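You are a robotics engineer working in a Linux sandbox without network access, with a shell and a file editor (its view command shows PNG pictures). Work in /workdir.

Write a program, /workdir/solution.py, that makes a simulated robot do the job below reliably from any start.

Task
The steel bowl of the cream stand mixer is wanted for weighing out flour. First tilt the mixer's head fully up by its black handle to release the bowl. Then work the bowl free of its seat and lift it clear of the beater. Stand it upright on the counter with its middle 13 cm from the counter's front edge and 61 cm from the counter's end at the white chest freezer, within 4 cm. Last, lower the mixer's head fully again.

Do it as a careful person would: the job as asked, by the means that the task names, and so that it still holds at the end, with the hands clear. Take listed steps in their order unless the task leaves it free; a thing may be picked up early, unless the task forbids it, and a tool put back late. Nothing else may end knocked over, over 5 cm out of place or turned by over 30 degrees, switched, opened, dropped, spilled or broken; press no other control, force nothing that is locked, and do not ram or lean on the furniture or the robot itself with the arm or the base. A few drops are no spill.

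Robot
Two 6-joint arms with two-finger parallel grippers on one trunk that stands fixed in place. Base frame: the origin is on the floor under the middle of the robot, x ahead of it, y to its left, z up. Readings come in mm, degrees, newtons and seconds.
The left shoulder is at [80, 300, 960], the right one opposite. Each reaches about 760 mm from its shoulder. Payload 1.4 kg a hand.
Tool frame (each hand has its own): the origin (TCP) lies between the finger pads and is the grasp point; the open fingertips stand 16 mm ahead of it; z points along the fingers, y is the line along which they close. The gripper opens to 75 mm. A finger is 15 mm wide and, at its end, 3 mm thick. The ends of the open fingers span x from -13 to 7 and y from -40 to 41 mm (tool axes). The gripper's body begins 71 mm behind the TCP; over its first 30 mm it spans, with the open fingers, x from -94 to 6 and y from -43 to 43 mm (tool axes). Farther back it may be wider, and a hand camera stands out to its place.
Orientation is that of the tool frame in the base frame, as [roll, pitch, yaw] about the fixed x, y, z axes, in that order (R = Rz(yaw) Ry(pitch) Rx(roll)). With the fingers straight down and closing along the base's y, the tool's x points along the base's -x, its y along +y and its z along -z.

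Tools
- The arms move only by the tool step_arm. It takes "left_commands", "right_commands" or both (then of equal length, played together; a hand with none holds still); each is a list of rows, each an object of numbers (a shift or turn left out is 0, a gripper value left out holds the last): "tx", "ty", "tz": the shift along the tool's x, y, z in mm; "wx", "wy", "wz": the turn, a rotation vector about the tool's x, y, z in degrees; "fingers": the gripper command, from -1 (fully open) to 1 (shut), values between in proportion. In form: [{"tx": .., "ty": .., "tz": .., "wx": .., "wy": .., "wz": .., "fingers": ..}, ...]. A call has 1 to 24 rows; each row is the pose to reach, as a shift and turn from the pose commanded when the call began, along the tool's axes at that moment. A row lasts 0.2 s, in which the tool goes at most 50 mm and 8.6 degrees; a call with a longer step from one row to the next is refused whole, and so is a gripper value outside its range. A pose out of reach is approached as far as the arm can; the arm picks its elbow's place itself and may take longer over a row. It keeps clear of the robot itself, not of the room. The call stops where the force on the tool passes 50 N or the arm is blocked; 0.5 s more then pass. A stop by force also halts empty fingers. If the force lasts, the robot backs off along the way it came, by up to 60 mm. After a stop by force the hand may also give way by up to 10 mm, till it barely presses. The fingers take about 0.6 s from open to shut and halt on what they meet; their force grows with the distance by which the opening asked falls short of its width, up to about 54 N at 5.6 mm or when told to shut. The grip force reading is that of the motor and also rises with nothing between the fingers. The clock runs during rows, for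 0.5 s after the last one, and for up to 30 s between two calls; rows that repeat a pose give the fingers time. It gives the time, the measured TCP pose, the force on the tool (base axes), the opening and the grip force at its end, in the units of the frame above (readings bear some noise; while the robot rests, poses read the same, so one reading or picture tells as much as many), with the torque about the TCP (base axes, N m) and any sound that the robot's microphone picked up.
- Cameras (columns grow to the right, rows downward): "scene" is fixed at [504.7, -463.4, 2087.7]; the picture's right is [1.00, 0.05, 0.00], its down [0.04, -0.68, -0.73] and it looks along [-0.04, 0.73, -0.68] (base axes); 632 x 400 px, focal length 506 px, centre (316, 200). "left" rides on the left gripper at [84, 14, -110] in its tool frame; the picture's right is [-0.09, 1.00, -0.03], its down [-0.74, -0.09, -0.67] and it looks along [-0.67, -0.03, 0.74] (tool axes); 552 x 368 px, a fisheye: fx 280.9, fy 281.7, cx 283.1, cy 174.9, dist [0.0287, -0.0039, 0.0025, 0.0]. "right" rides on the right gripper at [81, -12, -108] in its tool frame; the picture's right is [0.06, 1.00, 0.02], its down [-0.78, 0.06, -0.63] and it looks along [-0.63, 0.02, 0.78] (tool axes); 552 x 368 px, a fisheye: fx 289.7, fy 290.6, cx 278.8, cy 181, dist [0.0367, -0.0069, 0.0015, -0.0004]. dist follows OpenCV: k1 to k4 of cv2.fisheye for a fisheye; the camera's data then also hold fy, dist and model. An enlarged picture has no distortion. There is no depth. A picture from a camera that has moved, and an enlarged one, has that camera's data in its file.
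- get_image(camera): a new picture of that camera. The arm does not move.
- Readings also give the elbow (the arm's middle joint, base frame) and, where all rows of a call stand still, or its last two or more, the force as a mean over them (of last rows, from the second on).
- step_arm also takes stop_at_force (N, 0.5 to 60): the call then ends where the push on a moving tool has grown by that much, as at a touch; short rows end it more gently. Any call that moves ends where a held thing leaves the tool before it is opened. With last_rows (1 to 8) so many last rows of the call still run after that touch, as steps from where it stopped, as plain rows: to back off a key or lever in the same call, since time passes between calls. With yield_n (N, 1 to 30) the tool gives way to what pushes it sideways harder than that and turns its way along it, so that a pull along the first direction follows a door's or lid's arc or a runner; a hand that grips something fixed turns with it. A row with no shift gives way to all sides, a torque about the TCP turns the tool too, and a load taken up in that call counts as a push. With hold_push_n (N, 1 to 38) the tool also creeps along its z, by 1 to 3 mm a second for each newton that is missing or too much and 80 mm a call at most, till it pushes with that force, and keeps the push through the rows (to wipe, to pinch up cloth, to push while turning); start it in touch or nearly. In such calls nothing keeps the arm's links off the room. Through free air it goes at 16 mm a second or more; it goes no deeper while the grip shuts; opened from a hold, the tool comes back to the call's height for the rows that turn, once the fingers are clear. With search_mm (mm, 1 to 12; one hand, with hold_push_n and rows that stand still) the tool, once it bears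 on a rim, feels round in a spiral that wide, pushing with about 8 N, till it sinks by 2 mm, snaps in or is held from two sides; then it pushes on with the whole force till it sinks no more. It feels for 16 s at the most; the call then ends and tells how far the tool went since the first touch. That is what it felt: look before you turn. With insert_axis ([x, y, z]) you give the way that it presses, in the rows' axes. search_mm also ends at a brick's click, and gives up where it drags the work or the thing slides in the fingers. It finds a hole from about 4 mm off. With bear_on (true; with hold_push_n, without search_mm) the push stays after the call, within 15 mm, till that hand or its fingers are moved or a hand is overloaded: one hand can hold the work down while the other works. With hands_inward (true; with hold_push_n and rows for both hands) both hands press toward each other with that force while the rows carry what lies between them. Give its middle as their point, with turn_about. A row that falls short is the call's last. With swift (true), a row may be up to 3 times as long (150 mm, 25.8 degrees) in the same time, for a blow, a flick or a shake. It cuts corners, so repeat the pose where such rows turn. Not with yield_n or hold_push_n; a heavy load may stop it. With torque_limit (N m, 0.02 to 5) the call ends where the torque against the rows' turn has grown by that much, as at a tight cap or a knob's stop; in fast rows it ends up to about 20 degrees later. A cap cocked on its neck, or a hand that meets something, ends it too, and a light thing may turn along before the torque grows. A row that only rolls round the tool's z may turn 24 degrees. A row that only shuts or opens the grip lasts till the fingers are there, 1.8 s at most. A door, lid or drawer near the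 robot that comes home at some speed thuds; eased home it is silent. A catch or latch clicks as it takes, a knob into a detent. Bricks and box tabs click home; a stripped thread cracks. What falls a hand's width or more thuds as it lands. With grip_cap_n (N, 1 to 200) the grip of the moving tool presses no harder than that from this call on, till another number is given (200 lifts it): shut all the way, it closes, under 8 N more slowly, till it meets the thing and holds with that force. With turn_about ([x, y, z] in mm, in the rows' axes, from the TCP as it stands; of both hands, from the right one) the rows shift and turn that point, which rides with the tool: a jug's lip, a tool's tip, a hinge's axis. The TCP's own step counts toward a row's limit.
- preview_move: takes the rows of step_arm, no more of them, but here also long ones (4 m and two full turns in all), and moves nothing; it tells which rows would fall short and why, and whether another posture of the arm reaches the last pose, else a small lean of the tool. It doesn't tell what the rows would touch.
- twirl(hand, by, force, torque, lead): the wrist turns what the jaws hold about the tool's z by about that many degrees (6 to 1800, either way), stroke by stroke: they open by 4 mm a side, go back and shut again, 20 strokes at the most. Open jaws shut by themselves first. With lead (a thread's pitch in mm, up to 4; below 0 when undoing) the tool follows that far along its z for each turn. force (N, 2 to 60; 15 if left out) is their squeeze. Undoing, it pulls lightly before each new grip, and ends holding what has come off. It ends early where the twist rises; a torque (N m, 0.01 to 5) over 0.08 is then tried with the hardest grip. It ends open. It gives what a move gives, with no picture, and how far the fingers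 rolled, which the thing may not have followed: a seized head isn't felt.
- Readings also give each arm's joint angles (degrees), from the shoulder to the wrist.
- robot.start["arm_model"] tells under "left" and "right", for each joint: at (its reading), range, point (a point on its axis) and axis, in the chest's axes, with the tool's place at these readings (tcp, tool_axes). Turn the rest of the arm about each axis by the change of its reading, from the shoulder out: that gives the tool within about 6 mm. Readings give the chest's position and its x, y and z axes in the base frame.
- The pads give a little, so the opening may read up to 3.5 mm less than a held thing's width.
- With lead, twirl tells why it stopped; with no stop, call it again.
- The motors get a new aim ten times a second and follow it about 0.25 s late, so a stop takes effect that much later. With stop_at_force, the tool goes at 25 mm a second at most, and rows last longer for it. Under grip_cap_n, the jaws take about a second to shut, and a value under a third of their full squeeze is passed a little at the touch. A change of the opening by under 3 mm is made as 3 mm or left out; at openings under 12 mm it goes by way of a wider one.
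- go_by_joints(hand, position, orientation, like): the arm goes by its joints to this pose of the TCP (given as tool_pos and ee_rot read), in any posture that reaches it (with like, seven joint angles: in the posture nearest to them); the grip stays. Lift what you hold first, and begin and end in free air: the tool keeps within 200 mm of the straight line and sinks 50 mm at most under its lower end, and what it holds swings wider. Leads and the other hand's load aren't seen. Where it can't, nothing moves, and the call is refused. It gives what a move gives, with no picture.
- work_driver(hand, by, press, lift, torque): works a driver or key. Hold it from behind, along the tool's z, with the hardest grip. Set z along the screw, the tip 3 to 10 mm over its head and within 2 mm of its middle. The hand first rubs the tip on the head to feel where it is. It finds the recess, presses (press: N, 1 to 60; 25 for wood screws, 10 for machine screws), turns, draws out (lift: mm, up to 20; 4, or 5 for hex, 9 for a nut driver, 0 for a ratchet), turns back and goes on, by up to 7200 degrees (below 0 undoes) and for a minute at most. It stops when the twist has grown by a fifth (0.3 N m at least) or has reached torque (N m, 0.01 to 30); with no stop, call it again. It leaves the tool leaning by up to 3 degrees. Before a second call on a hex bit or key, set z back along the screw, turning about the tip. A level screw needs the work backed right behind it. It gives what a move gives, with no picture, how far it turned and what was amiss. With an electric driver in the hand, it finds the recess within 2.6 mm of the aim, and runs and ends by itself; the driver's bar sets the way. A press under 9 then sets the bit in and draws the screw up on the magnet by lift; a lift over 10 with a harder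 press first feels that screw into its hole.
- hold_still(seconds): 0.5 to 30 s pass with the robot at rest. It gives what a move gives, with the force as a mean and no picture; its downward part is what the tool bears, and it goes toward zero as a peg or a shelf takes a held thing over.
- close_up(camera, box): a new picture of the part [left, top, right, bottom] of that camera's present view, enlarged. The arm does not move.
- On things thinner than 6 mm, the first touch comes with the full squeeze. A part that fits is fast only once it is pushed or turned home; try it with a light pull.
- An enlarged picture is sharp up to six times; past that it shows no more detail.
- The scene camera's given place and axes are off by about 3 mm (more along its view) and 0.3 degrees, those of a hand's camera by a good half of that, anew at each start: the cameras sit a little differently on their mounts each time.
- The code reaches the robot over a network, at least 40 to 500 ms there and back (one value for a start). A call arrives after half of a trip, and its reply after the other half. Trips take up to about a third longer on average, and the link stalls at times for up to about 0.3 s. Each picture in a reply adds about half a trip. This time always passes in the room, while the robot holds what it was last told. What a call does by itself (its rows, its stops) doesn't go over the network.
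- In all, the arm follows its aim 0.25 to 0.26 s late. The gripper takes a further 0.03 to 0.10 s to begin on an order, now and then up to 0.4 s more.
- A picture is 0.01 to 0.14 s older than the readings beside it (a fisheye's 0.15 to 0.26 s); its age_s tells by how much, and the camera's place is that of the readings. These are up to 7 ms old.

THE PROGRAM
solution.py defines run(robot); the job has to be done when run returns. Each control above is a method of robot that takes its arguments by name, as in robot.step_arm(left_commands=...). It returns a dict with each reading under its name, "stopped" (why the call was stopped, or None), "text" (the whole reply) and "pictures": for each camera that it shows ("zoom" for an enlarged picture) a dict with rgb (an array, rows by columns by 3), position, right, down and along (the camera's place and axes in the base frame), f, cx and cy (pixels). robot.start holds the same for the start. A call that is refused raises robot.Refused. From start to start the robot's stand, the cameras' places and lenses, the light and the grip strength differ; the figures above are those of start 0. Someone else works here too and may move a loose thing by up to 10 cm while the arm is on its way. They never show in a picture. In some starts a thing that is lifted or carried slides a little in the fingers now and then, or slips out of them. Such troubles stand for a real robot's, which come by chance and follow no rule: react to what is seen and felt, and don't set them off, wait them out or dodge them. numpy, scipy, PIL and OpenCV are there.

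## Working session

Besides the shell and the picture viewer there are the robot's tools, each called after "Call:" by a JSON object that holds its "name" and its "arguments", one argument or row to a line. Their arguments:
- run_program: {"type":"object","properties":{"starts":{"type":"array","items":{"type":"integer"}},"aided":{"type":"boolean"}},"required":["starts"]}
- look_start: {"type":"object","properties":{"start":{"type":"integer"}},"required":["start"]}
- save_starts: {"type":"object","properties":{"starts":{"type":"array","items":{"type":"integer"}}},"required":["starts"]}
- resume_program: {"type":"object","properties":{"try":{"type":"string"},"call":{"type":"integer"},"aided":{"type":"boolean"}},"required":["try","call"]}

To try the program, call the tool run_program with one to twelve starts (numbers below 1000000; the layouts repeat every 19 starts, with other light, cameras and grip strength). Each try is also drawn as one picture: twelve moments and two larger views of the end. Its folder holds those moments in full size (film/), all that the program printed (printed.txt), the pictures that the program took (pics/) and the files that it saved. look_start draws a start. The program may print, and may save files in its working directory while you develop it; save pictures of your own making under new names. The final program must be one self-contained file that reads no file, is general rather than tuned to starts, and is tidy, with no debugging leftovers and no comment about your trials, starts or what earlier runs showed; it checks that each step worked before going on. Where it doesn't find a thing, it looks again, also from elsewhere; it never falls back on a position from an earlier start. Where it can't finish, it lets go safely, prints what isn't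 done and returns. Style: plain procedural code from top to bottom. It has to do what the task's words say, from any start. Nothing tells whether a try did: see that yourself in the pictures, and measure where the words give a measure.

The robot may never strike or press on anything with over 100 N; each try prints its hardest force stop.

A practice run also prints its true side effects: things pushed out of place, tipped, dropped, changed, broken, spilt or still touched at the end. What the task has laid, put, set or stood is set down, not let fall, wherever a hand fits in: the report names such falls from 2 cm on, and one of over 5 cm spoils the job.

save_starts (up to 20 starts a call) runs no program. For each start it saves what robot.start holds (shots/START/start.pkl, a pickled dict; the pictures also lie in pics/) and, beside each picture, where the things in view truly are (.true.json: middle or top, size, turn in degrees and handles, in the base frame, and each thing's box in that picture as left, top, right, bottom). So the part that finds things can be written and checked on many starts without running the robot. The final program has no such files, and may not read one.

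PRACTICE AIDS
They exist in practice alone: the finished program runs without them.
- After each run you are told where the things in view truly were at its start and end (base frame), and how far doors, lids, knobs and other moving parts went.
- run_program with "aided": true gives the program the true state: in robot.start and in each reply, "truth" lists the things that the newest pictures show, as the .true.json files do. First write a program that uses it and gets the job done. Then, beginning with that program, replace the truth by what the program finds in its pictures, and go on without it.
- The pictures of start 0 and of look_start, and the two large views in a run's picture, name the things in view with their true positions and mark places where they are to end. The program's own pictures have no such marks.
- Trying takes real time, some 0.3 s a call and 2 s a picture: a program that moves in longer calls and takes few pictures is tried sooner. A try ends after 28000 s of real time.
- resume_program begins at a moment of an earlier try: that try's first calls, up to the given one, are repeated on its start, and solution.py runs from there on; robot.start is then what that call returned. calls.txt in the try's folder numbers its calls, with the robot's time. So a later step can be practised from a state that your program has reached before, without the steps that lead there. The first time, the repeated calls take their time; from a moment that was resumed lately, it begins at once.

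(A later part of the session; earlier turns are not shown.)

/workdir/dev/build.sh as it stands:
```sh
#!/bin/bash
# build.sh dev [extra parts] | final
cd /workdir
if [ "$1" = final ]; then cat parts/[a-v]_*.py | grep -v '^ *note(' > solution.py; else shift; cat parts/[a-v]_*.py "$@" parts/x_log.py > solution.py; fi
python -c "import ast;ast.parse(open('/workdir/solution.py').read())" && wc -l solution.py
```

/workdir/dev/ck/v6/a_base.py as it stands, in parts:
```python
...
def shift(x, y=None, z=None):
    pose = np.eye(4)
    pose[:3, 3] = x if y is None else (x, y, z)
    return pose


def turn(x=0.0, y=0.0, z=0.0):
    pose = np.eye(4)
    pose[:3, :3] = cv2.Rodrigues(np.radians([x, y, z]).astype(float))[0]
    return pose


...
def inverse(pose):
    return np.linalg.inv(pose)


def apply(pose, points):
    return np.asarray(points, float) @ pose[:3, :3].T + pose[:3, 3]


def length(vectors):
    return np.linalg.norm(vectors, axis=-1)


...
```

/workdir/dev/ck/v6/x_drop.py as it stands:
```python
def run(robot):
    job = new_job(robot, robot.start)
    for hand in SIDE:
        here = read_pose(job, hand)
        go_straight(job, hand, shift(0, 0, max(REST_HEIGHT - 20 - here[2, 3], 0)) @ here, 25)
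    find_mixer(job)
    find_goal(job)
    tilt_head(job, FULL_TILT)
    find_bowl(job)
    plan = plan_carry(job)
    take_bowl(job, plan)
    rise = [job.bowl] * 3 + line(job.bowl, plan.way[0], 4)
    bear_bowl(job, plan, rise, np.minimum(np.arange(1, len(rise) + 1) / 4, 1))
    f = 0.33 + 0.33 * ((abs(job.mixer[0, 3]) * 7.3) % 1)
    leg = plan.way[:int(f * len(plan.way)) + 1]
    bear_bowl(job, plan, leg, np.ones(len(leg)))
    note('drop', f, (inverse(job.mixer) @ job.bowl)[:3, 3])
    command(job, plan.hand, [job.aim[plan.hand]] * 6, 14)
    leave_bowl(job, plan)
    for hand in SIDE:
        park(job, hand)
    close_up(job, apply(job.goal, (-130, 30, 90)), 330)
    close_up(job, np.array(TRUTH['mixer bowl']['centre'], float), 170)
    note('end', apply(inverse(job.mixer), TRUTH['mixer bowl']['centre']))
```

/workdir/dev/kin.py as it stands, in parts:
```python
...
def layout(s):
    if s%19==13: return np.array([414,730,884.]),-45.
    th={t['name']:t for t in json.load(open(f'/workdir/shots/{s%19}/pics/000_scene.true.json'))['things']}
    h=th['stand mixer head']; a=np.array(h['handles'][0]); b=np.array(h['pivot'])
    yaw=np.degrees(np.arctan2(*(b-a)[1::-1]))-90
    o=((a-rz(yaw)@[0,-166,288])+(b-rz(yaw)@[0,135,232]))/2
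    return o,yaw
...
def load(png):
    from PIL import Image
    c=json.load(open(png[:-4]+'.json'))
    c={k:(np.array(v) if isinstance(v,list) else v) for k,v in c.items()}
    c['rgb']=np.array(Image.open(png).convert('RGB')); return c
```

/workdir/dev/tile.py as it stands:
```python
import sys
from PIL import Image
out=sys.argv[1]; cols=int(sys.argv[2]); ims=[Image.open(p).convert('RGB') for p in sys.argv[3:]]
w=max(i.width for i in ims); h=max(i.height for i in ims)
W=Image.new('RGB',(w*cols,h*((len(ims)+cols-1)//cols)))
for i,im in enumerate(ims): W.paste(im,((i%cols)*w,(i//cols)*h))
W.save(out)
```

Call:
{"name": "run_program", "arguments": {
  "starts": [100,101,102,103,104,105,106,107,108,109]
}}

```text
start 100: the program ran to its end; ended at 238 s after 104 calls; force stops 0; side effects: none; picture: runs/025_start100/film.png
truly, at the start (base frame, mm): stand mixer head middle [653.0, 156.0, 1163.0], turned to -0.0 degrees (shut 0.0, open 50.0); mixer bowl middle [544.0, 143.0, 993.0], turned -94.0 degrees; flour drawer middle [507.0, 189.0, 742.0], slid to 42.7 (shut 0.0, open 407.0); first twine drawer middle [540.0, -328.0, 717.0], slid to 0.0 (shut 0.0, open 407.0); stand mixer beater middle [573.0, 157.0, 1009.0], turned to 0.0 degrees (shut 0.0, open 180.0); blender speed dial middle [608.0, -64.0, 962.0], turned to 0.0 degrees (shut 0.0, open 120.0); beeswax candle middle [380.0, -275.0, 522.0], turned -91.0 degrees; beeswax candle middle [380.0, -175.0, 522.0], turned -91.0 degrees; beeswax candle middle [376.0, -377.0, 522.0], turned -91.0 degrees; sponge middle [677.0, -339.0, 894.0]; second twine drawer middle [480.0, -327.0, 535.0], slid to 59.7 (shut 0.0, open 407.0); stand mixer middle [643.0, 156.0, 990.0], turned -91.0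 degrees; beeswax candle middle [375.0, -477.0, 522.0], turned -91.0 degrees; blender middle [700.0, -64.0, 953.0], turned -91.0 degrees
truly, at the end (base frame, mm): stand mixer head middle [653.0, 156.0, 1163.0], turned to -0.0 degrees (shut 0.0, open 50.0); mixer bowl middle [460.0, -150.0, 953.0], turned -98.0 degrees; pantry counter top [418.0, -312.0, 878.0], turned -91.0 degrees
truly, parts that move: stand mixer head turns from 0 (shut) to 50 (open) degrees: -0 at the start, -0 to 50 on the way, -0 at the end; flour drawer slides from 0 (shut) to 407 (open) mm: 42.7 at the start, 42.7 to 42.7 on the way, 42.7 at the end; first twine drawer slides from 0 (shut) to 407 (open) mm: 0 at the start, 0 to 0 on the way, 0 at the end; stand mixer beater turns from 0 (shut) to 180 (open) degrees: 0 at the start, 0 to 0 on the way, 0 at the end; blender speed dial turns from 0 (shut) to 120 (open) degrees: 0 at the start, 0 to 0 on the way, 0 at the end; second twine drawer slides from 0 (shut) to 407 (open) mm: 59.7 at the start, 59.7 to 59.7 on the way, 59.7 at the end; blender drive turns from 0 (shut) to 180 (open) degrees: -0 at the start, -0 to -0 on the way, -0 at the end; stand mixer speed dial turns from 0 (shut) to 120 (open) degrees: 0 at the start, 0 to 0 on the way, 0 at the end
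Done: the head is down and the bowl stands 6 mm from its measured place.

start 101: the program ran to its end; ended at 240 s after 110 calls; force stops 0; side effects: none; picture: runs/025_start101/film.png
truly, at the start (base frame, mm): stand mixer head middle [654.0, 121.0, 1164.0], turned to -0.0 degrees (shut 0.0, open 50.0); mixer bowl middle [546.0, 96.0, 994.0], turned -95.0 degrees; pantry counter top [398.0, -336.0, 879.0], turned -93.0 degrees; stand mixer beater middle [573.0, 125.0, 1010.0], turned to 0.0 degrees (shut 0.0, open 180.0); flour drawer middle [472.0, 162.0, 743.0], slid to 80.6 (shut 0.0, open 407.0); stand mixer middle [643.0, 121.0, 991.0], turned -93.0 degrees; sponge middle [586.0, -267.0, 895.0]; first twine drawer middle [519.0, -358.0, 718.0], slid to 0.0 (shut 0.0, open 407.0)
truly, at the end (base frame, mm): stand mixer head middle [654.0, 121.0, 1164.0], turned to -0.0 degrees (shut 0.0, open 50.0); mixer bowl middle [441.0, -178.0, 954.0], turned -113.0 degrees; sponge middle [586.0, -267.0, 895.0]; first twine drawer middle [519.0, -358.0, 718.0], slid to 0.0 (shut 0.0, open 407.0)
truly, parts that move: stand mixer head turns from 0 (shut) to 50 (open) degrees: -0 at the start, -0 to 50 on the way, -0 at the end; stand mixer beater turns from 0 (shut) to 180 (open) degrees: 0 at the start, 0 to 0.1 on the way, 0.1 at the end; flour drawer slides from 0 (shut) to 407 (open) mm: 80.6 at the start, 80.6 to 80.6 on the way, 80.6 at the end; first twine drawer slides from 0 (shut) to 407 (open) mm: 0 at the start, 0 to 0 on the way, 0 at the end; blender speed dial turns from 0 (shut) to 120 (open) degrees: 0 at the start, 0 to 0 on the way, 0 at the end; stand mixer speed dial turns from 0 (shut) to 120 (open) degrees: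 0 at the start, 0 to 0 on the way, 0 at the end; blender drive turns from 0 (shut) to 180 (open) degrees: -0 at the start, -0 to -0 on the way, -0 at the end; tomato seed drawer slides from 0 (shut) to 139 (open) mm: 0 at the start, 0 to 0 on the way, 0 at the end
Done: the head is down and the bowl stands 6 mm from its measured place.

start 102: the program ran to its end; ended at 226 s after 118 calls; force stops 0; side effects: none; picture: runs/025_start102/film.png
truly, at the start (base frame, mm): stand mixer head middle [659.0, 439.0, 1175.0], turned to -0.0 degrees (shut 0.0, open 50.0); mixer bowl middle [535.0, 425.0, 1005.0], turned -95.0 degrees; pantry counter top [419.0, -26.0, 889.0], turned -91.0 degrees; stand mixer beater middle [578.0, 441.0, 1020.0], turned to 0.0 degrees (shut 0.0, open 180.0); floor cloth middle [499.0, -529.0, 890.0], its own corners [[347.0, -367.0, 890.0], [339.0, -669.0, 890.0], [642.0, -684.0, 890.0], [651.0, -382.0, 892.0]], 100% lying open; blender speed dial middle [611.0, 220.0, 974.0], turned to 0.0 degrees (shut 0.0, open 120.0); sponge middle [599.0, 44.0, 905.0]; blender middle [704.0, 218.0, 964.0], turned -91.0 degrees; flour drawer middle [556.0, 473.0, 753.0], slid to 0.0 (shut 0.0, open 407.0); blender jug middle [703.0, 193.0, 1142.0], turned -91.0 degrees; stand mixer middle [648.0, 439.0, 1001.0], turned -91.0 degrees; grocery drawer middle [535.0, -560.0, 753.0], slid to 0.0 (shut 0.0, open 407.0)
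truly, at the end (base frame, mm): stand mixer head middle [659.0, 439.0, 1175.0], turned to -0.0 degrees (shut 0.0, open 50.0); mixer bowl middle [463.0, 129.0, 964.0], turned -99.0 degrees; pantry counter top [419.0, -26.0, 889.0], turned -91.0 degrees; floor cloth middle [499.0, -529.0, 890.0], its own corners [[347.0, -367.0, 890.0], [339.0, -669.0, 890.0], [642.0, -684.0, 890.0], [651.0, -382.0, 892.0]], 100% lying open; stand mixer beater middle [578.0, 441.0, 1020.0], turned to 0.0 degrees (shut 0.0, open 180.0); grocery drawer middle [535.0, -560.0, 753.0], slid to 0.0 (shut 0.0, open 407.0); flour drawer middle [556.0, 473.0, 753.0], slid to 0.0 (shut 0.0, open 407.0)
truly, parts that move: stand mixer head turns from 0 (shut) to 50 (open) degrees: -0 at the start, -0 to 50 on the way, -0 at the end; stand mixer beater turns from 0 (shut) to 180 (open) degrees: 0 at the start, 0 to 0 on the way, 0 at the end; blender speed dial turns from 0 (shut) to 120 (open) degrees: 0 at the start, 0 to 0 on the way, 0 at the end; flour drawer slides from 0 (shut) to 407 (open) mm: 0 at the start, 0 to 0 on the way, 0 at the end; grocery drawer slides from 0 (shut) to 407 (open) mm: 0 at the start, 0 to 0 on the way, 0 at the end; stand mixer speed dial turns from 0 (shut) to 120 (open) degrees: 0 at the start, 0 to 0 on the way, 0 at the end; blender drive turns from 0 (shut) to 180 (open) degrees: -0 at the start, -0 to -0 on the way, -0 at the end; first twine drawer slides from 0 (shut) to 407 (open) mm: 0 at the start, 0 to 0 on the way, 0 at the end
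Done: the head is down and the bowl stands 5 mm from its measured place.

start 103: the program ran to its end; ended at 297 s after 122 calls; force stops 0; side effects: none; picture: runs/025_start103/film.png
truly, at the start (base frame, mm): stand mixer head middle [662.0, 137.0, 1163.0], turned to -0.0 degrees (shut 0.0, open 50.0); mixer bowl middle [559.0, 102.0, 993.0], turned -88.0 degrees; pantry counter top [489.0, -357.0, 877.0], turned -83.0 degrees; flour drawer middle [555.0, 156.0, 741.0], slid to 0.0 (shut 0.0, open 407.0); stand mixer beater middle [582.0, 127.0, 1009.0], turned to 0.0 degrees (shut 0.0, open 180.0); first twine drawer middle [612.0, -358.0, 717.0], slid to 0.0 (shut 0.0, open 407.0); sponge middle [670.0, -274.0, 894.0]; blender speed dial middle [645.0, -87.0, 962.0], turned to 0.0 degrees (shut 0.0, open 120.0); stand mixer middle [651.0, 136.0, 989.0], turned -83.0 degrees; lid middle [488.0, 61.0, 522.0], turned -71.0 degrees
truly, at the end (base frame, mm): stand mixer head middle [662.0, 137.0, 1163.0], turned to -0.0 degrees (shut 0.0, open 50.0); mixer bowl middle [501.0, -204.0, 952.0], turned -114.0 degrees; pantry counter top [489.0, -357.0, 877.0], turned -83.0 degrees
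truly, parts that move: stand mixer head turns from 0 (shut) to 50 (open) degrees: -0 at the start, -0 to 50 on the way, -0 at the end; flour drawer slides from 0 (shut) to 407 (open) mm: 0 at the start, 0 to 0 on the way, 0 at the end; stand mixer beater turns from 0 (shut) to 180 (open) degrees: 0 at the start, 0 to 0.1 on the way, 0.1 at the end; first twine drawer slides from 0 (shut) to 407 (open) mm: 0 at the start, 0 to 0 on the way, 0 at the end; blender speed dial turns from 0 (shut) to 120 (open) degrees: 0 at the start, 0 to 0 on the way, 0 at the end; blender drive turns from 0 (shut) to 180 (open) degrees: -0 at the start, -0 to -0 on the way, -0 at the end; stand mixer speed dial turns from 0 (shut) to 120 (open) degrees: 0 at the start, 0 to 0 on the way, 0 at the end; carrot seed drawer slides from 0 (shut) to 139 (open) mm: 0 at the start, 0 to 0 on the way, 0 at the end
Done: the head is down and the bowl stands 2 mm from its measured place.

start 104: the program ran to its end; ended at 215 s after 115 calls; force stops 0; side effects: none; picture: runs/025_start104/film.png
truly, at the start (base frame, mm): stand mixer head middle [637.0, 102.0, 1156.0], turned to -0.0 degrees (shut 0.0, open 50.0); mixer bowl middle [534.0, 72.0, 986.0], turned -85.0 degrees; flour drawer middle [532.0, 129.0, 734.0], slid to 0.0 (shut 0.0, open 407.0); stand mixer beater middle [557.0, 98.0, 1001.0], turned to 0.0 degrees (shut 0.0, open 180.0); first twine drawer middle [548.0, -388.0, 710.0], slid to 0.0 (shut 0.0, open 407.0); sponge middle [644.0, -339.0, 886.0]; stand mixer middle [626.0, 101.0, 982.0], turned -88.0 degrees; blender speed dial middle [603.0, -120.0, 955.0], turned to 0.0 degrees (shut 0.0, open 120.0); blender middle [695.0, -116.0, 945.0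], turned -88.0 degrees; second twine drawer middle [548.0, -388.0, 528.0], slid to 0.0 (shut 0.0, open 407.0)
truly, at the end (base frame, mm): stand mixer head middle [637.0, 102.0, 1156.0], turned to -0.0 degrees (shut 0.0, open 50.0); mixer bowl middle [452.0, -206.0, 945.0], turned -117.0 degrees; pantry counter top [426.0, -377.0, 870.0], turned -88.0 degrees
truly, parts that move: stand mixer head turns from 0 (shut) to 50 (open) degrees: -0 at the start, -0 to 50 on the way, -0 at the end; flour drawer slides from 0 (shut) to 407 (open) mm: 0 at the start, 0 to 0 on the way, 0 at the end; stand mixer beater turns from 0 (shut) to 180 (open) degrees: 0 at the start, 0 to 0 on the way, 0 at the end; first twine drawer slides from 0 (shut) to 407 (open) mm: 0 at the start, 0 to 0 on the way, 0 at the end; blender speed dial turns from 0 (shut) to 120 (open) degrees: 0 at the start, 0 to 0 on the way, 0 at the end; second twine drawer slides from 0 (shut) to 407 (open) mm: 0 at the start, 0 to 0 on the way, 0 at the end; stand mixer speed dial turns from 0 (shut) to 120 (open) degrees: 0 at the start, 0 to 0 on the way, 0 at the end; blender drive turns from 0 (shut) to 180 (open) degrees: -0 at the start, -0 to -0 on the way, -0 at the end
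Done: the head is down and the bowl stands 0 mm from its measured place.

start 105: the program ran to its end; ended at 207 s after 110 calls; force stops 0; side effects: none; picture: runs/025_start105/film.png
truly, at the start (base frame, mm): stand mixer head middle [633.0, -518.0, 1174.0], turned to -0.0 degrees (shut 0.0, open 50.0); mixer bowl middle [538.0, -463.0, 1004.0], turned -135.0 degrees; flour drawer middle [519.0, -371.0, 752.0], slid to 79.9 (shut 0.0, open 407.0); stand mixer beater middle [573.0, -464.0, 1020.0], turned to 0.0 degrees (shut 0.0, open 180.0); blender speed dial middle [452.0, -651.0, 973.0], turned to 0.0 degrees (shut 0.0, open 120.0); stand mixer middle [625.0, -511.0, 1000.0], turned -132.0 degrees
truly, at the end (base frame, mm): stand mixer head middle [633.0, -518.0, 1174.0], turned to -0.0 degrees (shut 0.0, open 50.0); mixer bowl middle [281.0, -608.0, 963.0], turned -132.0 degrees; stand mixer beater middle [573.0, -464.0, 1020.0], turned to 0.0 degrees (shut 0.0, open 180.0); flour drawer middle [519.0, -371.0, 752.0], slid to 79.9 (shut 0.0, open 407.0)
truly, parts that move: stand mixer head turns from 0 (shut) to 50 (open) degrees: -0 at the start, -0 to 50 on the way, -0 at the end; flour drawer slides from 0 (shut) to 407 (open) mm: 79.9 at the start, 79.9 to 79.9 on the way, 79.9 at the end; stand mixer beater turns from 0 (shut) to 180 (open) degrees: 0 at the start, 0 to 0 on the way, 0 at the end; blender speed dial turns from 0 (shut) to 120 (open) degrees: 0 at the start, 0 to 0 on the way, 0 at the end; stand mixer speed dial turns from 0 (shut) to 120 (open) degrees: 0 at the start, 0 to 0 on the way, 0 at the end; blender drive turns from 0 (shut) to 180 (open) degrees: -0 at the start, -0 to -0 on the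 way, -0 at the end; first twine drawer slides from 0 (shut) to 407 (open) mm: 0 at the start, 0 to 0 on the way, 0 at the end
Done: the head is down and the bowl stands 5 mm from its measured place.

start 106: the program ran to its end; ended at 213 s after 107 calls; force stops 0; side effects: none; picture: runs/025_start106/film.png
truly, at the start (base frame, mm): stand mixer head middle [619.0, -511.0, 1175.0], turned to -0.0 degrees (shut 0.0, open 50.0); mixer bowl middle [504.0, -451.0, 1005.0], turned -134.0 degrees; flour drawer middle [563.0, -418.0, 753.0], slid to 0.0 (shut 0.0, open 407.0); stand mixer beater middle [559.0, -457.0, 1020.0], turned to 0.0 degrees (shut 0.0, open 180.0); blender speed dial middle [440.0, -646.0, 974.0], turned to 0.0 degrees (shut 0.0, open 120.0)
truly, at the end (base frame, mm): stand mixer head middle [619.0, -511.0, 1175.0], turned to -0.0 degrees (shut 0.0, open 50.0); mixer bowl middle [267.0, -612.0, 964.0], turned -152.0 degrees; stand mixer beater middle [559.0, -457.0, 1020.0], turned to 0.0 degrees (shut 0.0, open 180.0)
truly, parts that move: stand mixer head turns from 0 (shut) to 50 (open) degrees: -0 at the start, -0 to 50 on the way, -0 at the end; flour drawer slides from 0 (shut) to 407 (open) mm: 0 at the start, 0 to 0 on the way, 0 at the end; stand mixer beater turns from 0 (shut) to 180 (open) degrees: 0 at the start, 0 to 0 on the way, 0 at the end; blender speed dial turns from 0 (shut) to 120 (open) degrees: 0 at the start, 0 to 0 on the way, 0 at the end; stand mixer speed dial turns from 0 (shut) to 120 (open) degrees: 0 at the start, 0 to 0 on the way, 0 at the end; blender drive turns from 0 (shut) to 180 (open) degrees: -0 at the start, -0 to -0 on the way, -0 at the end; first twine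 drawer slides from 0 (shut) to 407 (open) mm: 0 at the start, 0 to 0 on the way, 0 at the end; carrot seed drawer slides from 0 (shut) to 139 (open) mm: 0 at the start, 0 to 0 on the way, 0 at the end
Done: the head is down and the bowl stands 5 mm from its measured place.

start 107: the program ran to its end; ended at 254 s after 131 calls; force stops 0; side effects: none; picture: runs/025_start107/film.png
truly, at the start (base frame, mm): stand mixer head middle [627.0, 180.0, 1163.0], turned to -0.0 degrees (shut 0.0, open 50.0); mixer bowl middle [520.0, 164.0, 992.0], turned -91.0 degrees; pantry counter top [387.0, -285.0, 877.0], turned -91.0 degrees; stand mixer beater middle [546.0, 181.0, 1008.0], turned to 0.0 degrees (shut 0.0, open 180.0); flour drawer middle [496.0, 214.0, 741.0], slid to 28.1 (shut 0.0, open 407.0); stand mixer middle [616.0, 180.0, 989.0], turned -91.0 degrees; sponge middle [574.0, -260.0, 893.0]; floor cloth middle [467.0, -788.0, 878.0], its own corners [[315.0, -626.0, 878.0], [306.0, -929.0, 878.0], [610.0, -943.0, 878.0], [618.0, -641.0, 880.0]], 100% lying open; blender speed dial middle [579.0, -39.0, 962.0], turned to 0.0 degrees (shut 0.0, open 120.0); first twine drawer middle [508.0, -303.0, 716.0], slid to 0.0 (shut 0.0, open 407.0)
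truly, at the end (base frame, mm): stand mixer head middle [627.0, 180.0, 1163.0], turned to -0.0 degrees (shut 0.0, open 50.0); mixer bowl middle [423.0, -120.0, 952.0], turned -94.0 degrees; pantry counter top [387.0, -285.0, 877.0], turned -91.0 degrees; sponge middle [574.0, -260.0, 893.0]; stand mixer beater middle [546.0, 181.0, 1008.0], turned to 0.1 degrees (shut 0.0, open 180.0)
truly, parts that move: stand mixer head turns from 0 (shut) to 50 (open) degrees: -0 at the start, -0 to 50 on the way, -0 at the end; stand mixer beater turns from 0 (shut) to 180 (open) degrees: 0 at the start, 0 to 0.1 on the way, 0.1 at the end; flour drawer slides from 0 (shut) to 407 (open) mm: 28.1 at the start, 28.1 to 28.1 on the way, 28.1 at the end; blender speed dial turns from 0 (shut) to 120 (open) degrees: 0 at the start, 0 to 0 on the way, 0 at the end; first twine drawer slides from 0 (shut) to 407 (open) mm: 0 at the start, 0 to 0 on the way, 0 at the end; dill seed drawer slides from 0 (shut) to 139 (open) mm: 27.2 at the start, 27.2 to 27.2 on the way, 27.2 at the end; carrot seed drawer slides from 0 (shut) to 139 (open) mm: 25.4 at the start, 25.4 to 25.4 on the way, 25.4 at the end; zinnia seed drawer slides from 0 (shut) to 139 (open) mm: 27 at the start, 27 to 27 on the way, 27 at the end
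Done: the head is down and the bowl stands 4 mm from its measured place.

start 108: the program ran to its end; ended at 253 s after 120 calls; force stops 0; side effects: none; picture: runs/025_start108/film.png
truly, at the start (base frame, mm): 
truly, at the end (base frame, mm): stand mixer head middle [418.0, 728.0, 1172.0], turned to -0.0 degrees (shut 0.0, open 50.0); mixer bowl middle [491.0, 374.0, 962.0], turned -48.0 degrees; blender speed dial middle [542.0, 541.0, 971.0], turned to 0.0 degrees (shut 0.0, open 120.0)
truly, parts that move: stand mixer head turns from 0 (shut) to 50 (open) degrees: -0 at the start, -0 to 50 on the way, -0 at the end; stand mixer beater turns from 0 (shut) to 180 (open) degrees: 0 at the start, 0 to 0 on the way, 0 at the end; flour drawer slides from 0 (shut) to 407 (open) mm: 37 at the start, 37 to 37 on the way, 37 at the end; blender speed dial turns from 0 (shut) to 120 (open) degrees: 0 at the start, 0 to 0 on the way, 0 at the end; blender drive turns from 0 (shut) to 180 (open) degrees: -0 at the start, -0 to -0 on the way, -0 at the end; stand mixer speed dial turns from 0 (shut) to 120 (open) degrees: 0 at the start, 0 to 0 on the way, 0 at the end
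Done: the head is down and the bowl stands 2 mm from its measured place.

start 109: the program ran to its end; ended at 269 s after 138 calls; force stops 0; side effects: none; picture: runs/025_start109/film.png
truly, at the start (base frame, mm): stand mixer head middle [370.0, 734.0, 1174.0], turned to -0.0 degrees (shut 0.0, open 50.0); mixer bowl middle [306.0, 645.0, 1004.0], turned -42.0 degrees; pantry counter top [533.0, 236.0, 888.0], turned -46.0 degrees; blender speed dial middle [493.0, 546.0, 973.0], turned to 0.0 degrees (shut 0.0, open 120.0); first twine drawer middle [631.0, 311.0, 728.0], slid to 0.0 (shut 0.0, open 407.0); sponge middle [701.0, 433.0, 904.0]
truly, at the end (base frame, mm): stand mixer head middle [370.0, 734.0, 1174.0], turned to -0.0 degrees (shut 0.0, open 50.0); mixer bowl middle [440.0, 378.0, 963.0], turned -40.0 degrees; pantry counter top [533.0, 236.0, 888.0], turned -46.0 degrees; empty can middle [331.0, -789.0, 899.0], turned 172.0 degrees; blender speed dial middle [493.0, 546.0, 973.0], turned to 0.0 degrees (shut 0.0, open 120.0)
truly, parts that move: stand mixer head turns from 0 (shut) to 50 (open) degrees: -0 at the start, -0 to 50 on the way, -0 at the end; blender speed dial turns from 0 (shut) to 120 (open) degrees: 0 at the start, 0 to 0 on the way, 0 at the end; first twine drawer slides from 0 (shut) to 407 (open) mm: 0 at the start, 0 to 0 on the way, 0 at the end; stand mixer beater turns from 0 (shut) to 180 (open) degrees: 0 at the start, 0 to 0 on the way, 0 at the end; flour drawer slides from 0 (shut) to 407 (open) mm: 0 at the start, 0 to 0 on the way, 0 at the end; stand mixer speed dial turns from 0 (shut) to 120 (open) degrees: 0 at the start, 0 to 0 on the way, 0 at the end; blender drive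 turns from 0 (shut) to 180 (open) degrees: -0 at the start, -0 to -0 on the way, -0 at the end
Done: the head is down and the bowl stands 6 mm from its measured place.
```

```bash
cd /workdir; ls runs/025_start107; head -3 runs/025_start107/calls.txt; cd dev && cat > miss.py <<'E'
"""python miss.py run start:x,y,z ..."""
from vis import *
for a in sys.argv[2:]:
    s,p=a.split(':'); s=int(s); p=np.array(eval(p),float); o,yaw=kin.layout(s); M=shift(o)@turn(z=yaw)
    l=apply(inverse(M),p); c=open(f'/workdir/runs/{sys.argv[1]}_start{s}/calls.txt').read()
    print(s,'layout',s%19,'miss %.0f'%length(l[:2]-(300,-180)),'height %.0f'%l[2],''.join({'step_arm':'.','close_up':'Z','get_image':'g'}[w] for w in c.split() if w in('step_arm','close_up','get_image')))
E
python miss.py 025 100:460,-150,953 101:441,-178,954 102:463,129,964 103:501,-204,952 104:452,-206,945 105:281,-608,963 106:267,-612,964 107:423,-120,952 108:491,374,962 109:440,378,963
```

```text
calls.txt
film
film.png
pics
printed.txt
solution.py
1 1.4 s step_arm
2 2.3 s step_arm
3 2.6 s get_image
100 layout 5 miss 8 height 75 ..gZ....Zg..g.......................ZZZ..g.........Zg..Zg.Zg....Z..Z.Zg..g........................Z...ZZ
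101 layout 6 miss 11 height 75 ..gZ...Zg..g.........................ZZZ..g...........Zg..Zg.Zg.....Z...Z.Zg..g.........................Z...ZZ
102 layout 7 miss 15 height 75 ..gZgg..g...Zg..g.........................ZZZ...g..........Zg..Zg..Zg.....Z...Z.Zg...g..........................Z...ZZ
103 layout 8 miss 22 height 75 ..gZgg...g.......Zg..g.......................ZZZ...g..........Zg...Zg....Zg....Z...Z.Zg...g........................Z....ZZ
104 layout 9 miss 7 height 75 ..gZgg....g...Zg..g........................ZZZ..g...........Zg.Zg..Zg....Z...Z.Zg..g........................Z....ZZ
105 layout 10 miss 9 height 75 ..gZ.....Zg..g.......................ZZZ..g...........Zg..Zg.Zg.....Z...Z.Zg..g.........................Z...ZZ
106 layout 11 miss 11 height 75 ..gZ.....Zg..g.......................ZZZ...g........Zg..Zg..Zg....Z...Z.Zg..g........................Z...ZZ
107 layout 12 miss 8 height 75 ..gZgg....g......Zg......Z.Zg..g.........................ZZZ..g............Zg..Zg.Zg.....Z..Z.Zg...g.........................Z...ZZ
108 layout 13 miss 18 height 78 ..gZgg....g..g...g..g....Zg..g.......................ZZZ..g........Zg.Zg.Zg.....Z...Z.Zg..g.......................Z...ZZ
109 layout 14 miss 8 height 75 ..gZgg....g...Zg..g......................ZZZ..g........Zg.Zg.Zg.....Z...Z.Zg....g......................Z...ZZZZ.g............Zg.Zg.....ZZ.
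```

View /workdir/runs/025_start108/film.png

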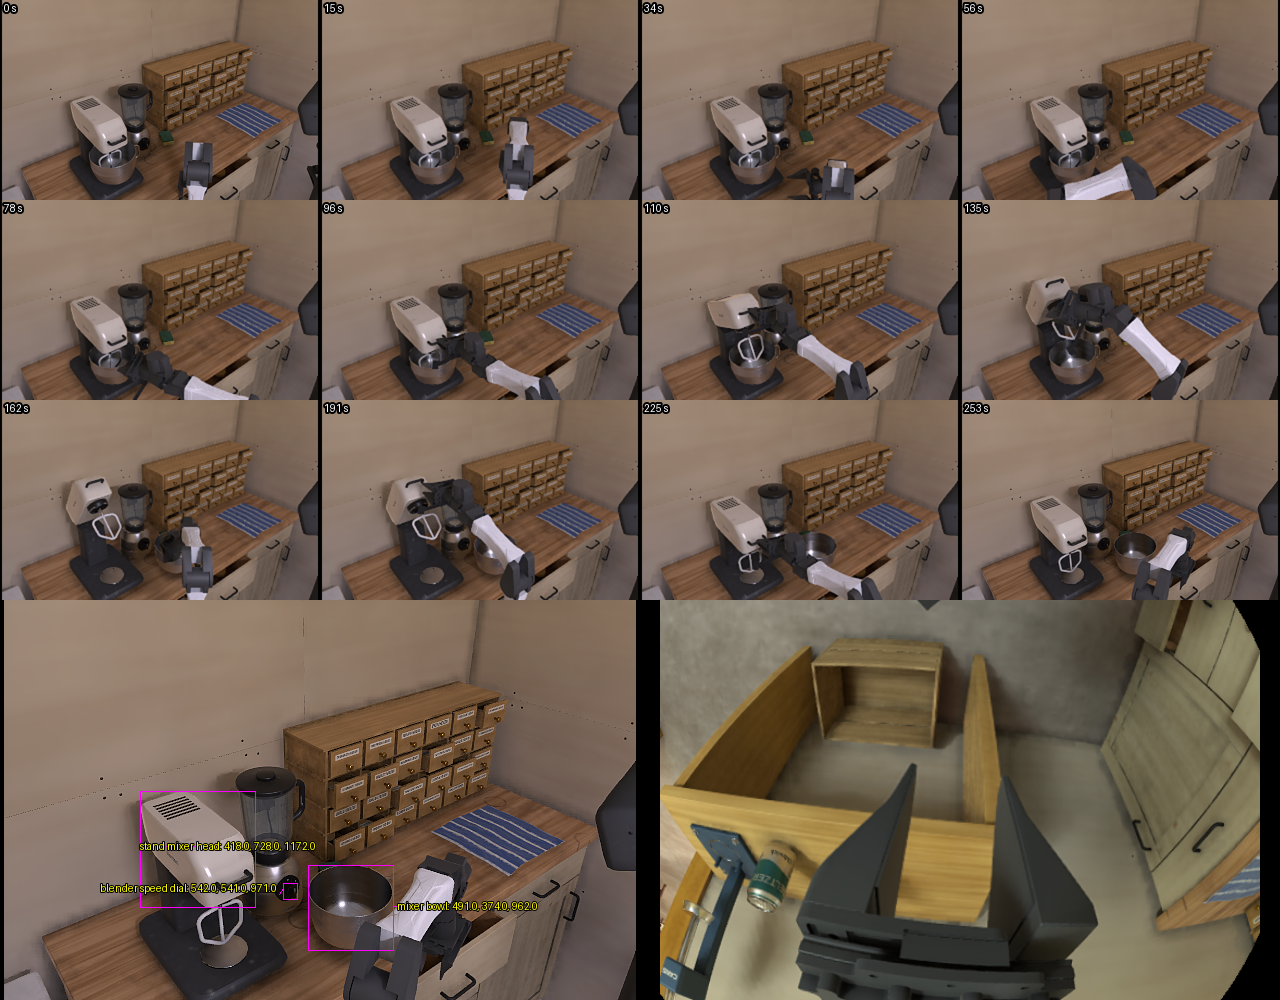

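```bash
cd /workdir && ls runs/025_start109/pics | grep zoom.png | tr '\n' ' '; echo; ls runs/025_start107/pics | grep png | head -16 | tr '\n' ' '; python dev/tile.py dev/t.png 3 $(ls runs/025_start109/pics/*zoom.png | sed -n 9,14p) $(ls runs/025_start107/pics/*.png | sed -n 9,14p) && python -c "
from PIL import Image
i=Image.open('dev/t.png'); i.resize((i.width*3//4,i.height*3//4)).save('dev/t.png')"
```

```text
004_zoom.png 020_zoom.png 055_zoom.png 056_zoom.png 057_zoom.png 072_zoom.png 076_zoom.png 079_zoom.png 088_zoom.png 093_zoom.png 095_zoom.png 129_zoom.png 134_zoom.png 135_zoom.png 137_zoom.png 138_zoom.png 155_zoom.png 158_zoom.png 166_zoom.png 167_zoom.png 
000_left.png 000_right.png 000_scene.png 003_scene.png 004_zoom.png 005_left.png 006_right.png 014_right.png 025_zoom.png 027_left.png 036_zoom.png 038_zoom.png 039_left.png 043_left.png 076_zoom.png 077_zoom.png 
```

View /workdir/dev/t.png

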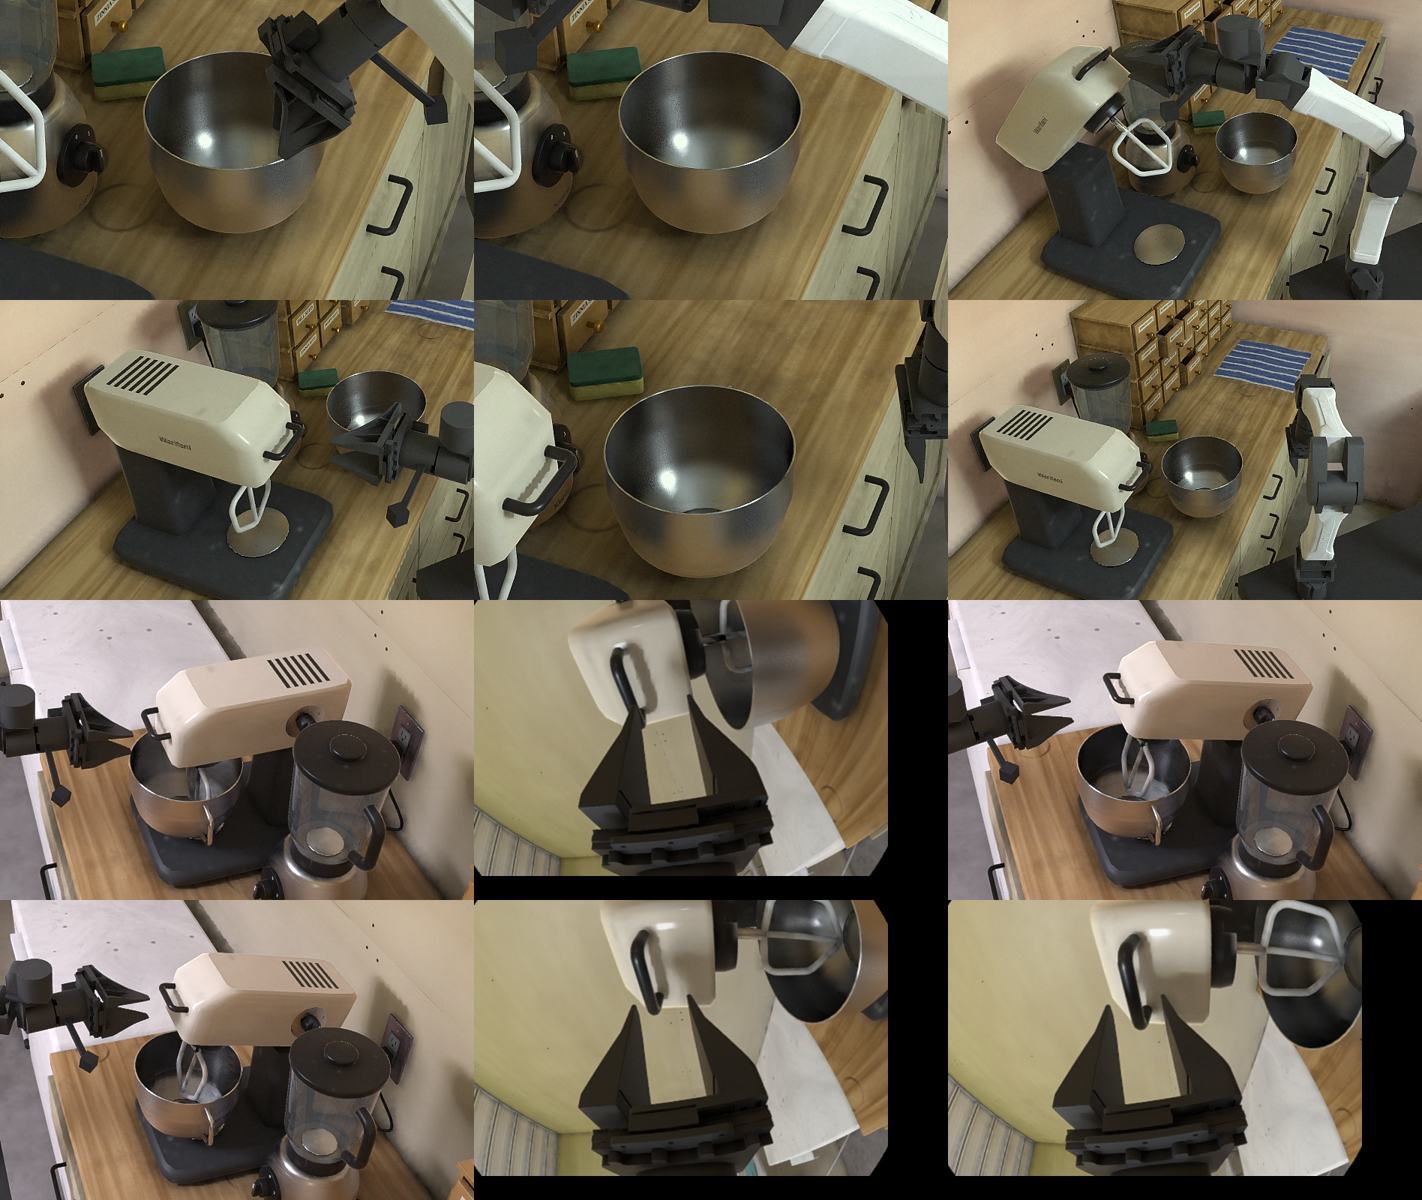

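```bash
cd /workdir; sed -i 's/new_job(robot, robot.start)/new_job(robot)/' parts/x_*.py; dev/build.sh dev; sed -n 14,32p runs/025_start107/calls.txt | tr '\n' ';'
```

```text
1445 solution.py
14 39.9 s step_arm;15 45.7 s step_arm;16 51.2 s step_arm;17 56.0 s step_arm;18 56.3 s close_up;19 56.8 s get_image;20 59.4 s step_arm;21 60.6 s step_arm;22 61.8 s step_arm;23 62.9 s step_arm;24 64.5 s step_arm;25 67.1 s step_arm;26 67.3 s close_up;27 71.7 s step_arm;28 71.9 s close_up;29 72.5 s get_image;30 74.3 s step_arm;31 75.5 s step_arm;32 75.7 s get_image;
```

Call:
{"name": "run_program", "arguments": {
  "starts": [107,109],
  "aided": true
}}

```text
start 107: the program ran to its end; ended at 256 s after 126 calls; force stops 0; side effects: none; picture: runs/026_start107/film.png
truly, at the start (base frame, mm): stand mixer head middle [627.0, 180.0, 1163.0], turned to -0.0 degrees (shut 0.0, open 50.0); mixer bowl middle [520.0, 164.0, 992.0], turned -91.0 degrees; pantry counter top [387.0, -285.0, 877.0], turned -91.0 degrees; stand mixer beater middle [546.0, 181.0, 1008.0], turned to 0.0 degrees (shut 0.0, open 180.0); flour drawer middle [496.0, 214.0, 741.0], slid to 28.1 (shut 0.0, open 407.0); stand mixer middle [616.0, 180.0, 989.0], turned -91.0 degrees; sponge middle [574.0, -260.0, 893.0]; floor cloth middle [467.0, -788.0, 878.0], its own corners [[315.0, -626.0, 878.0], [306.0, -929.0, 878.0], [610.0, -943.0, 878.0], [618.0, -641.0, 880.0]], 100% lying open; blender speed dial middle [579.0, -39.0, 962.0], turned to 0.0 degrees (shut 0.0, open 120.0); first twine drawer middle [508.0, -303.0, 716.0], slid to 0.0 (shut 0.0, open 407.0)
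truly, at the end (base frame, mm): stand mixer head middle [627.0, 180.0, 1163.0], turned to -0.0 degrees (shut 0.0, open 50.0); mixer bowl middle [426.0, -126.0, 952.0], turned -94.0 degrees; pantry counter top [387.0, -285.0, 877.0], turned -91.0 degrees; sponge middle [574.0, -260.0, 893.0]; stand mixer beater middle [546.0, 181.0, 1008.0], turned to -3.4 degrees (shut 0.0, open 180.0)
truly, parts that move: stand mixer head turns from 0 (shut) to 50 (open) degrees: -0 at the start, -0 to 50 on the way, -0 at the end; stand mixer beater turns from 0 (shut) to 180 (open) degrees: 0 at the start, -5.9 to 0 on the way, -3.4 at the end; flour drawer slides from 0 (shut) to 407 (open) mm: 28.1 at the start, 28.1 to 28.1 on the way, 28.1 at the end; blender speed dial turns from 0 (shut) to 120 (open) degrees: 0 at the start, 0 to 0 on the way, 0 at the end; first twine drawer slides from 0 (shut) to 407 (open) mm: 0 at the start, 0 to 0 on the way, 0 at the end; dill seed drawer slides from 0 (shut) to 139 (open) mm: 27.2 at the start, 27.2 to 27.2 on the way, 27.2 at the end; carrot seed drawer slides from 0 (shut) to 139 (open) mm: 25.4 at the start, 25.4 to 25.4 on the way, 25.4 at the end; zinnia seed drawer slides from 0 (shut) to 139 (open) mm: 27 at the start, 27 to 27 on the way, 27 at the end
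Done: the head is down and the bowl stands 6 mm from its measured place.

start 109: the program ran to its end; ended at 221 s after 110 calls; force stops 0; side effects: none; picture: runs/026_start109/film.png
truly, at the start (base frame, mm): stand mixer head middle [370.0, 734.0, 1174.0], turned to -0.0 degrees (shut 0.0, open 50.0); mixer bowl middle [306.0, 645.0, 1004.0], turned -42.0 degrees; pantry counter top [533.0, 236.0, 888.0], turned -46.0 degrees; blender speed dial middle [493.0, 546.0, 973.0], turned to 0.0 degrees (shut 0.0, open 120.0); first twine drawer middle [631.0, 311.0, 728.0], slid to 0.0 (shut 0.0, open 407.0); sponge middle [701.0, 433.0, 904.0]
truly, at the end (base frame, mm): stand mixer head middle [370.0, 734.0, 1174.0], turned to -0.0 degrees (shut 0.0, open 50.0); mixer bowl middle [447.0, 381.0, 963.0], turned -38.0 degrees; pantry counter top [533.0, 236.0, 888.0], turned -46.0 degrees; empty can middle [331.0, -789.0, 899.0], turned 172.0 degrees; blender speed dial middle [493.0, 546.0, 973.0], turned to 0.0 degrees (shut 0.0, open 120.0)
truly, parts that move: stand mixer head turns from 0 (shut) to 50 (open) degrees: -0 at the start, -0 to 50 on the way, -0 at the end; blender speed dial turns from 0 (shut) to 120 (open) degrees: 0 at the start, 0 to 0 on the way, 0 at the end; first twine drawer slides from 0 (shut) to 407 (open) mm: 0 at the start, 0 to 0 on the way, 0 at the end; stand mixer beater turns from 0 (shut) to 180 (open) degrees: 0 at the start, 0 to 0 on the way, 0 at the end; flour drawer slides from 0 (shut) to 407 (open) mm: 0 at the start, 0 to 0 on the way, 0 at the end; stand mixer speed dial turns from 0 (shut) to 120 (open) degrees: 0 at the start, 0 to 0 on the way, 0 at the end; blender drive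 turns from 0 (shut) to 180 (open) degrees: -0 at the start, -0 to -0 on the way, -0 at the end
Done: the head is down and the bowl stands 2 mm from its measured place.
```

```bash
cd /workdir && sed -n 1,22p runs/026_start107/notes.txt | cut -c1-190; cd dev; python - <<'E'
from vis import *
L=pickle.load(open('/workdir/runs/026_start107/log.pkl','rb')); last=None
for i,(n,k,r,j) in enumerate(L):
    T={t['name']:t for t in r.get('truth') or []}
    b=T.get('stand mixer beater',{}).get('now')
    if b!=last and b is not None: print('call',i+1,'beater',b); last=b
    if n=='step_arm' and 14<i<28: print(i+1,r['left_tool_pos'],r['left_ft_force'],r['left_joint angles'],T.get('stand mixer head',{}).get('now'))
E
```

```text
4 find 2.01 0.27 || head -0.0 bowl [520, 164, 992] 0
4 front 460 [-316 -0.40] || head -0.0 bowl [520, 164, 992] 0
4 end 32.8 -309 || head -0.0 bowl [520, 164, 992] 0
11 hand [2.35 4.7 2.20 0.75 4.1 0.23 -0.33 -1.32 3.0 1.35] [0.89 0.12 0.81 0.72 0.00 0.97 0.78 0.00] || head -0.0 bowl [520, 164, 992] 0
11 front 658 [-316 -0.80] || head -0.0 bowl [520, 164, 992] 0
11 end 110 -311 || head -0.0 bowl [520, 164, 992] 0
11 goal [430 -122 877] [296 -190 0.00] || head -0.0 bowl [520, 164, 992] 0
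11 plan left 0.00 0.00 [0.00 -10.0] || head -0.0 bowl [520, 164, 992] 0
18 above 2.01 1.77 0.26 || head -0.0 bowl [520, 164, 992] 0
19 hand [-19.3 5.6 26.5 -3.2 -2.47 4.1 0.61 -1.39 -3.7 0.29] [0.26 0.20 0.55 0.04 1.00 0.53 0.85 0.00] || head -0.0 bowl [520, 164, 992] 0
23 hand [-24.9 6.1 25.1 -2.07 -4.2 1.35 -0.21 -1.08 -0.91 1.58] [0.59 0.36 0.44 0.00 0.95 0.98 0.76 0.00] || head -0.0 bowl [520, 164, 992] 0
26 shut 10.4 || head -0.0 bowl [520, 164, 992] 0
27 swing 0.73 2.70 0.00 1.69 -7.4 || head 0.0 bowl [520, 164, 992] 0
28 swing 1.06 5.4 0.00 1.70 -7.9 || head 0.1 bowl [520, 164, 992] 0
29 swing 1.50 8.1 0.00 1.69 -10.2 || head 0.3 bowl [520, 164, 992] 0
30 swing 1.96 10.8 0.00 1.68 -13.1 || head 0.5 bowl [520, 164, 992] 0
31 swing 2.71 11.5 0.00 1.68 -15.4 || head 1.1 bowl [520, 164, 992] 0
32 swing 4.5 11.7 0.00 1.66 -11.4 || head 2.8 bowl [520, 164, 992] 0
33 swing 9.0 11.1 0.00 1.60 -11.4 || head 7.4 bowl [520, 164, 992] 0
34 swing 15.5 10.8 0.00 1.45 -12.5 || head 14.1 bowl [520, 164, 992] 0
35 swing 22.0 10.3 0.00 1.21 -12.5 || head 20.9 bowl [520, 164, 992] 0
36 swing 28.3 10.0 0.00 0.95 -9.8 || head 27.4 bowl [520, 164, 992] 0
call 1 beater 0.0
16 [353.7, 331.8, 1186.1] [-0.2, -1.3, 3.2] [1.6, -45.8, 0.0, 125.0, 21.4, 117.0, 64.6] -0.0
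17 [387.1, 179.2, 1167.8] [0.1, 0.8, 1.5] [25.0, -39.6, 0.0, 142.4, -12.8, 114.5, 89.9] -0.0
20 [409.4, 180.9, 1188.4] [-1.9, 2.7, -1.2] [24.9, -33.7, 0.0, 138.1, -16.8, 118.0, 91.6] -0.0
21 [409.2, 181.5, 1196.8] [-0.8, 0.2, -0.7] [24.8, -33.7, 0.0, 137.1, -16.8, 117.9, 91.8] -0.0
22 [409.1, 181.3, 1196.3] [-0.4, 0.8, 0.2] [24.9, -33.7, 0.0, 137.1, -16.7, 118.1, 92.0] -0.0
24 [431.4, 180.0, 1188.5] [-3.4, 1.5, -0.1] [20.5, -28.4, 0.0, 137.0, -22.5, 110.7, 91.4] -0.0
25 [434.6, 181.1, 1191.8] [-3.3, -0.3, -2.2] [19.9, -27.7, 0.0, 136.7, -23.8, 110.1, 90.6] -0.0
26 [434.5, 181.0, 1192.9] [-3.1, -0.9, 0.8] [19.9, -27.7, 0.0, 136.7, -24.1, 110.1, 90.4] -0.0
27 [436.2, 181.2, 1192.9] [-12.3, 0.9, -5.1] [19.8, -27.6, 0.0, 135.2, -21.2, 109.9, 90.8] 0.0
28 [436.2, 181.1, 1194.7] [-11.9, 1.9, -5.7] [19.7, -27.6, 0.0, 134.8, -20.8, 109.9, 90.7] 0.1
call 58 beater -5.9
call 66 beater -3.4
```

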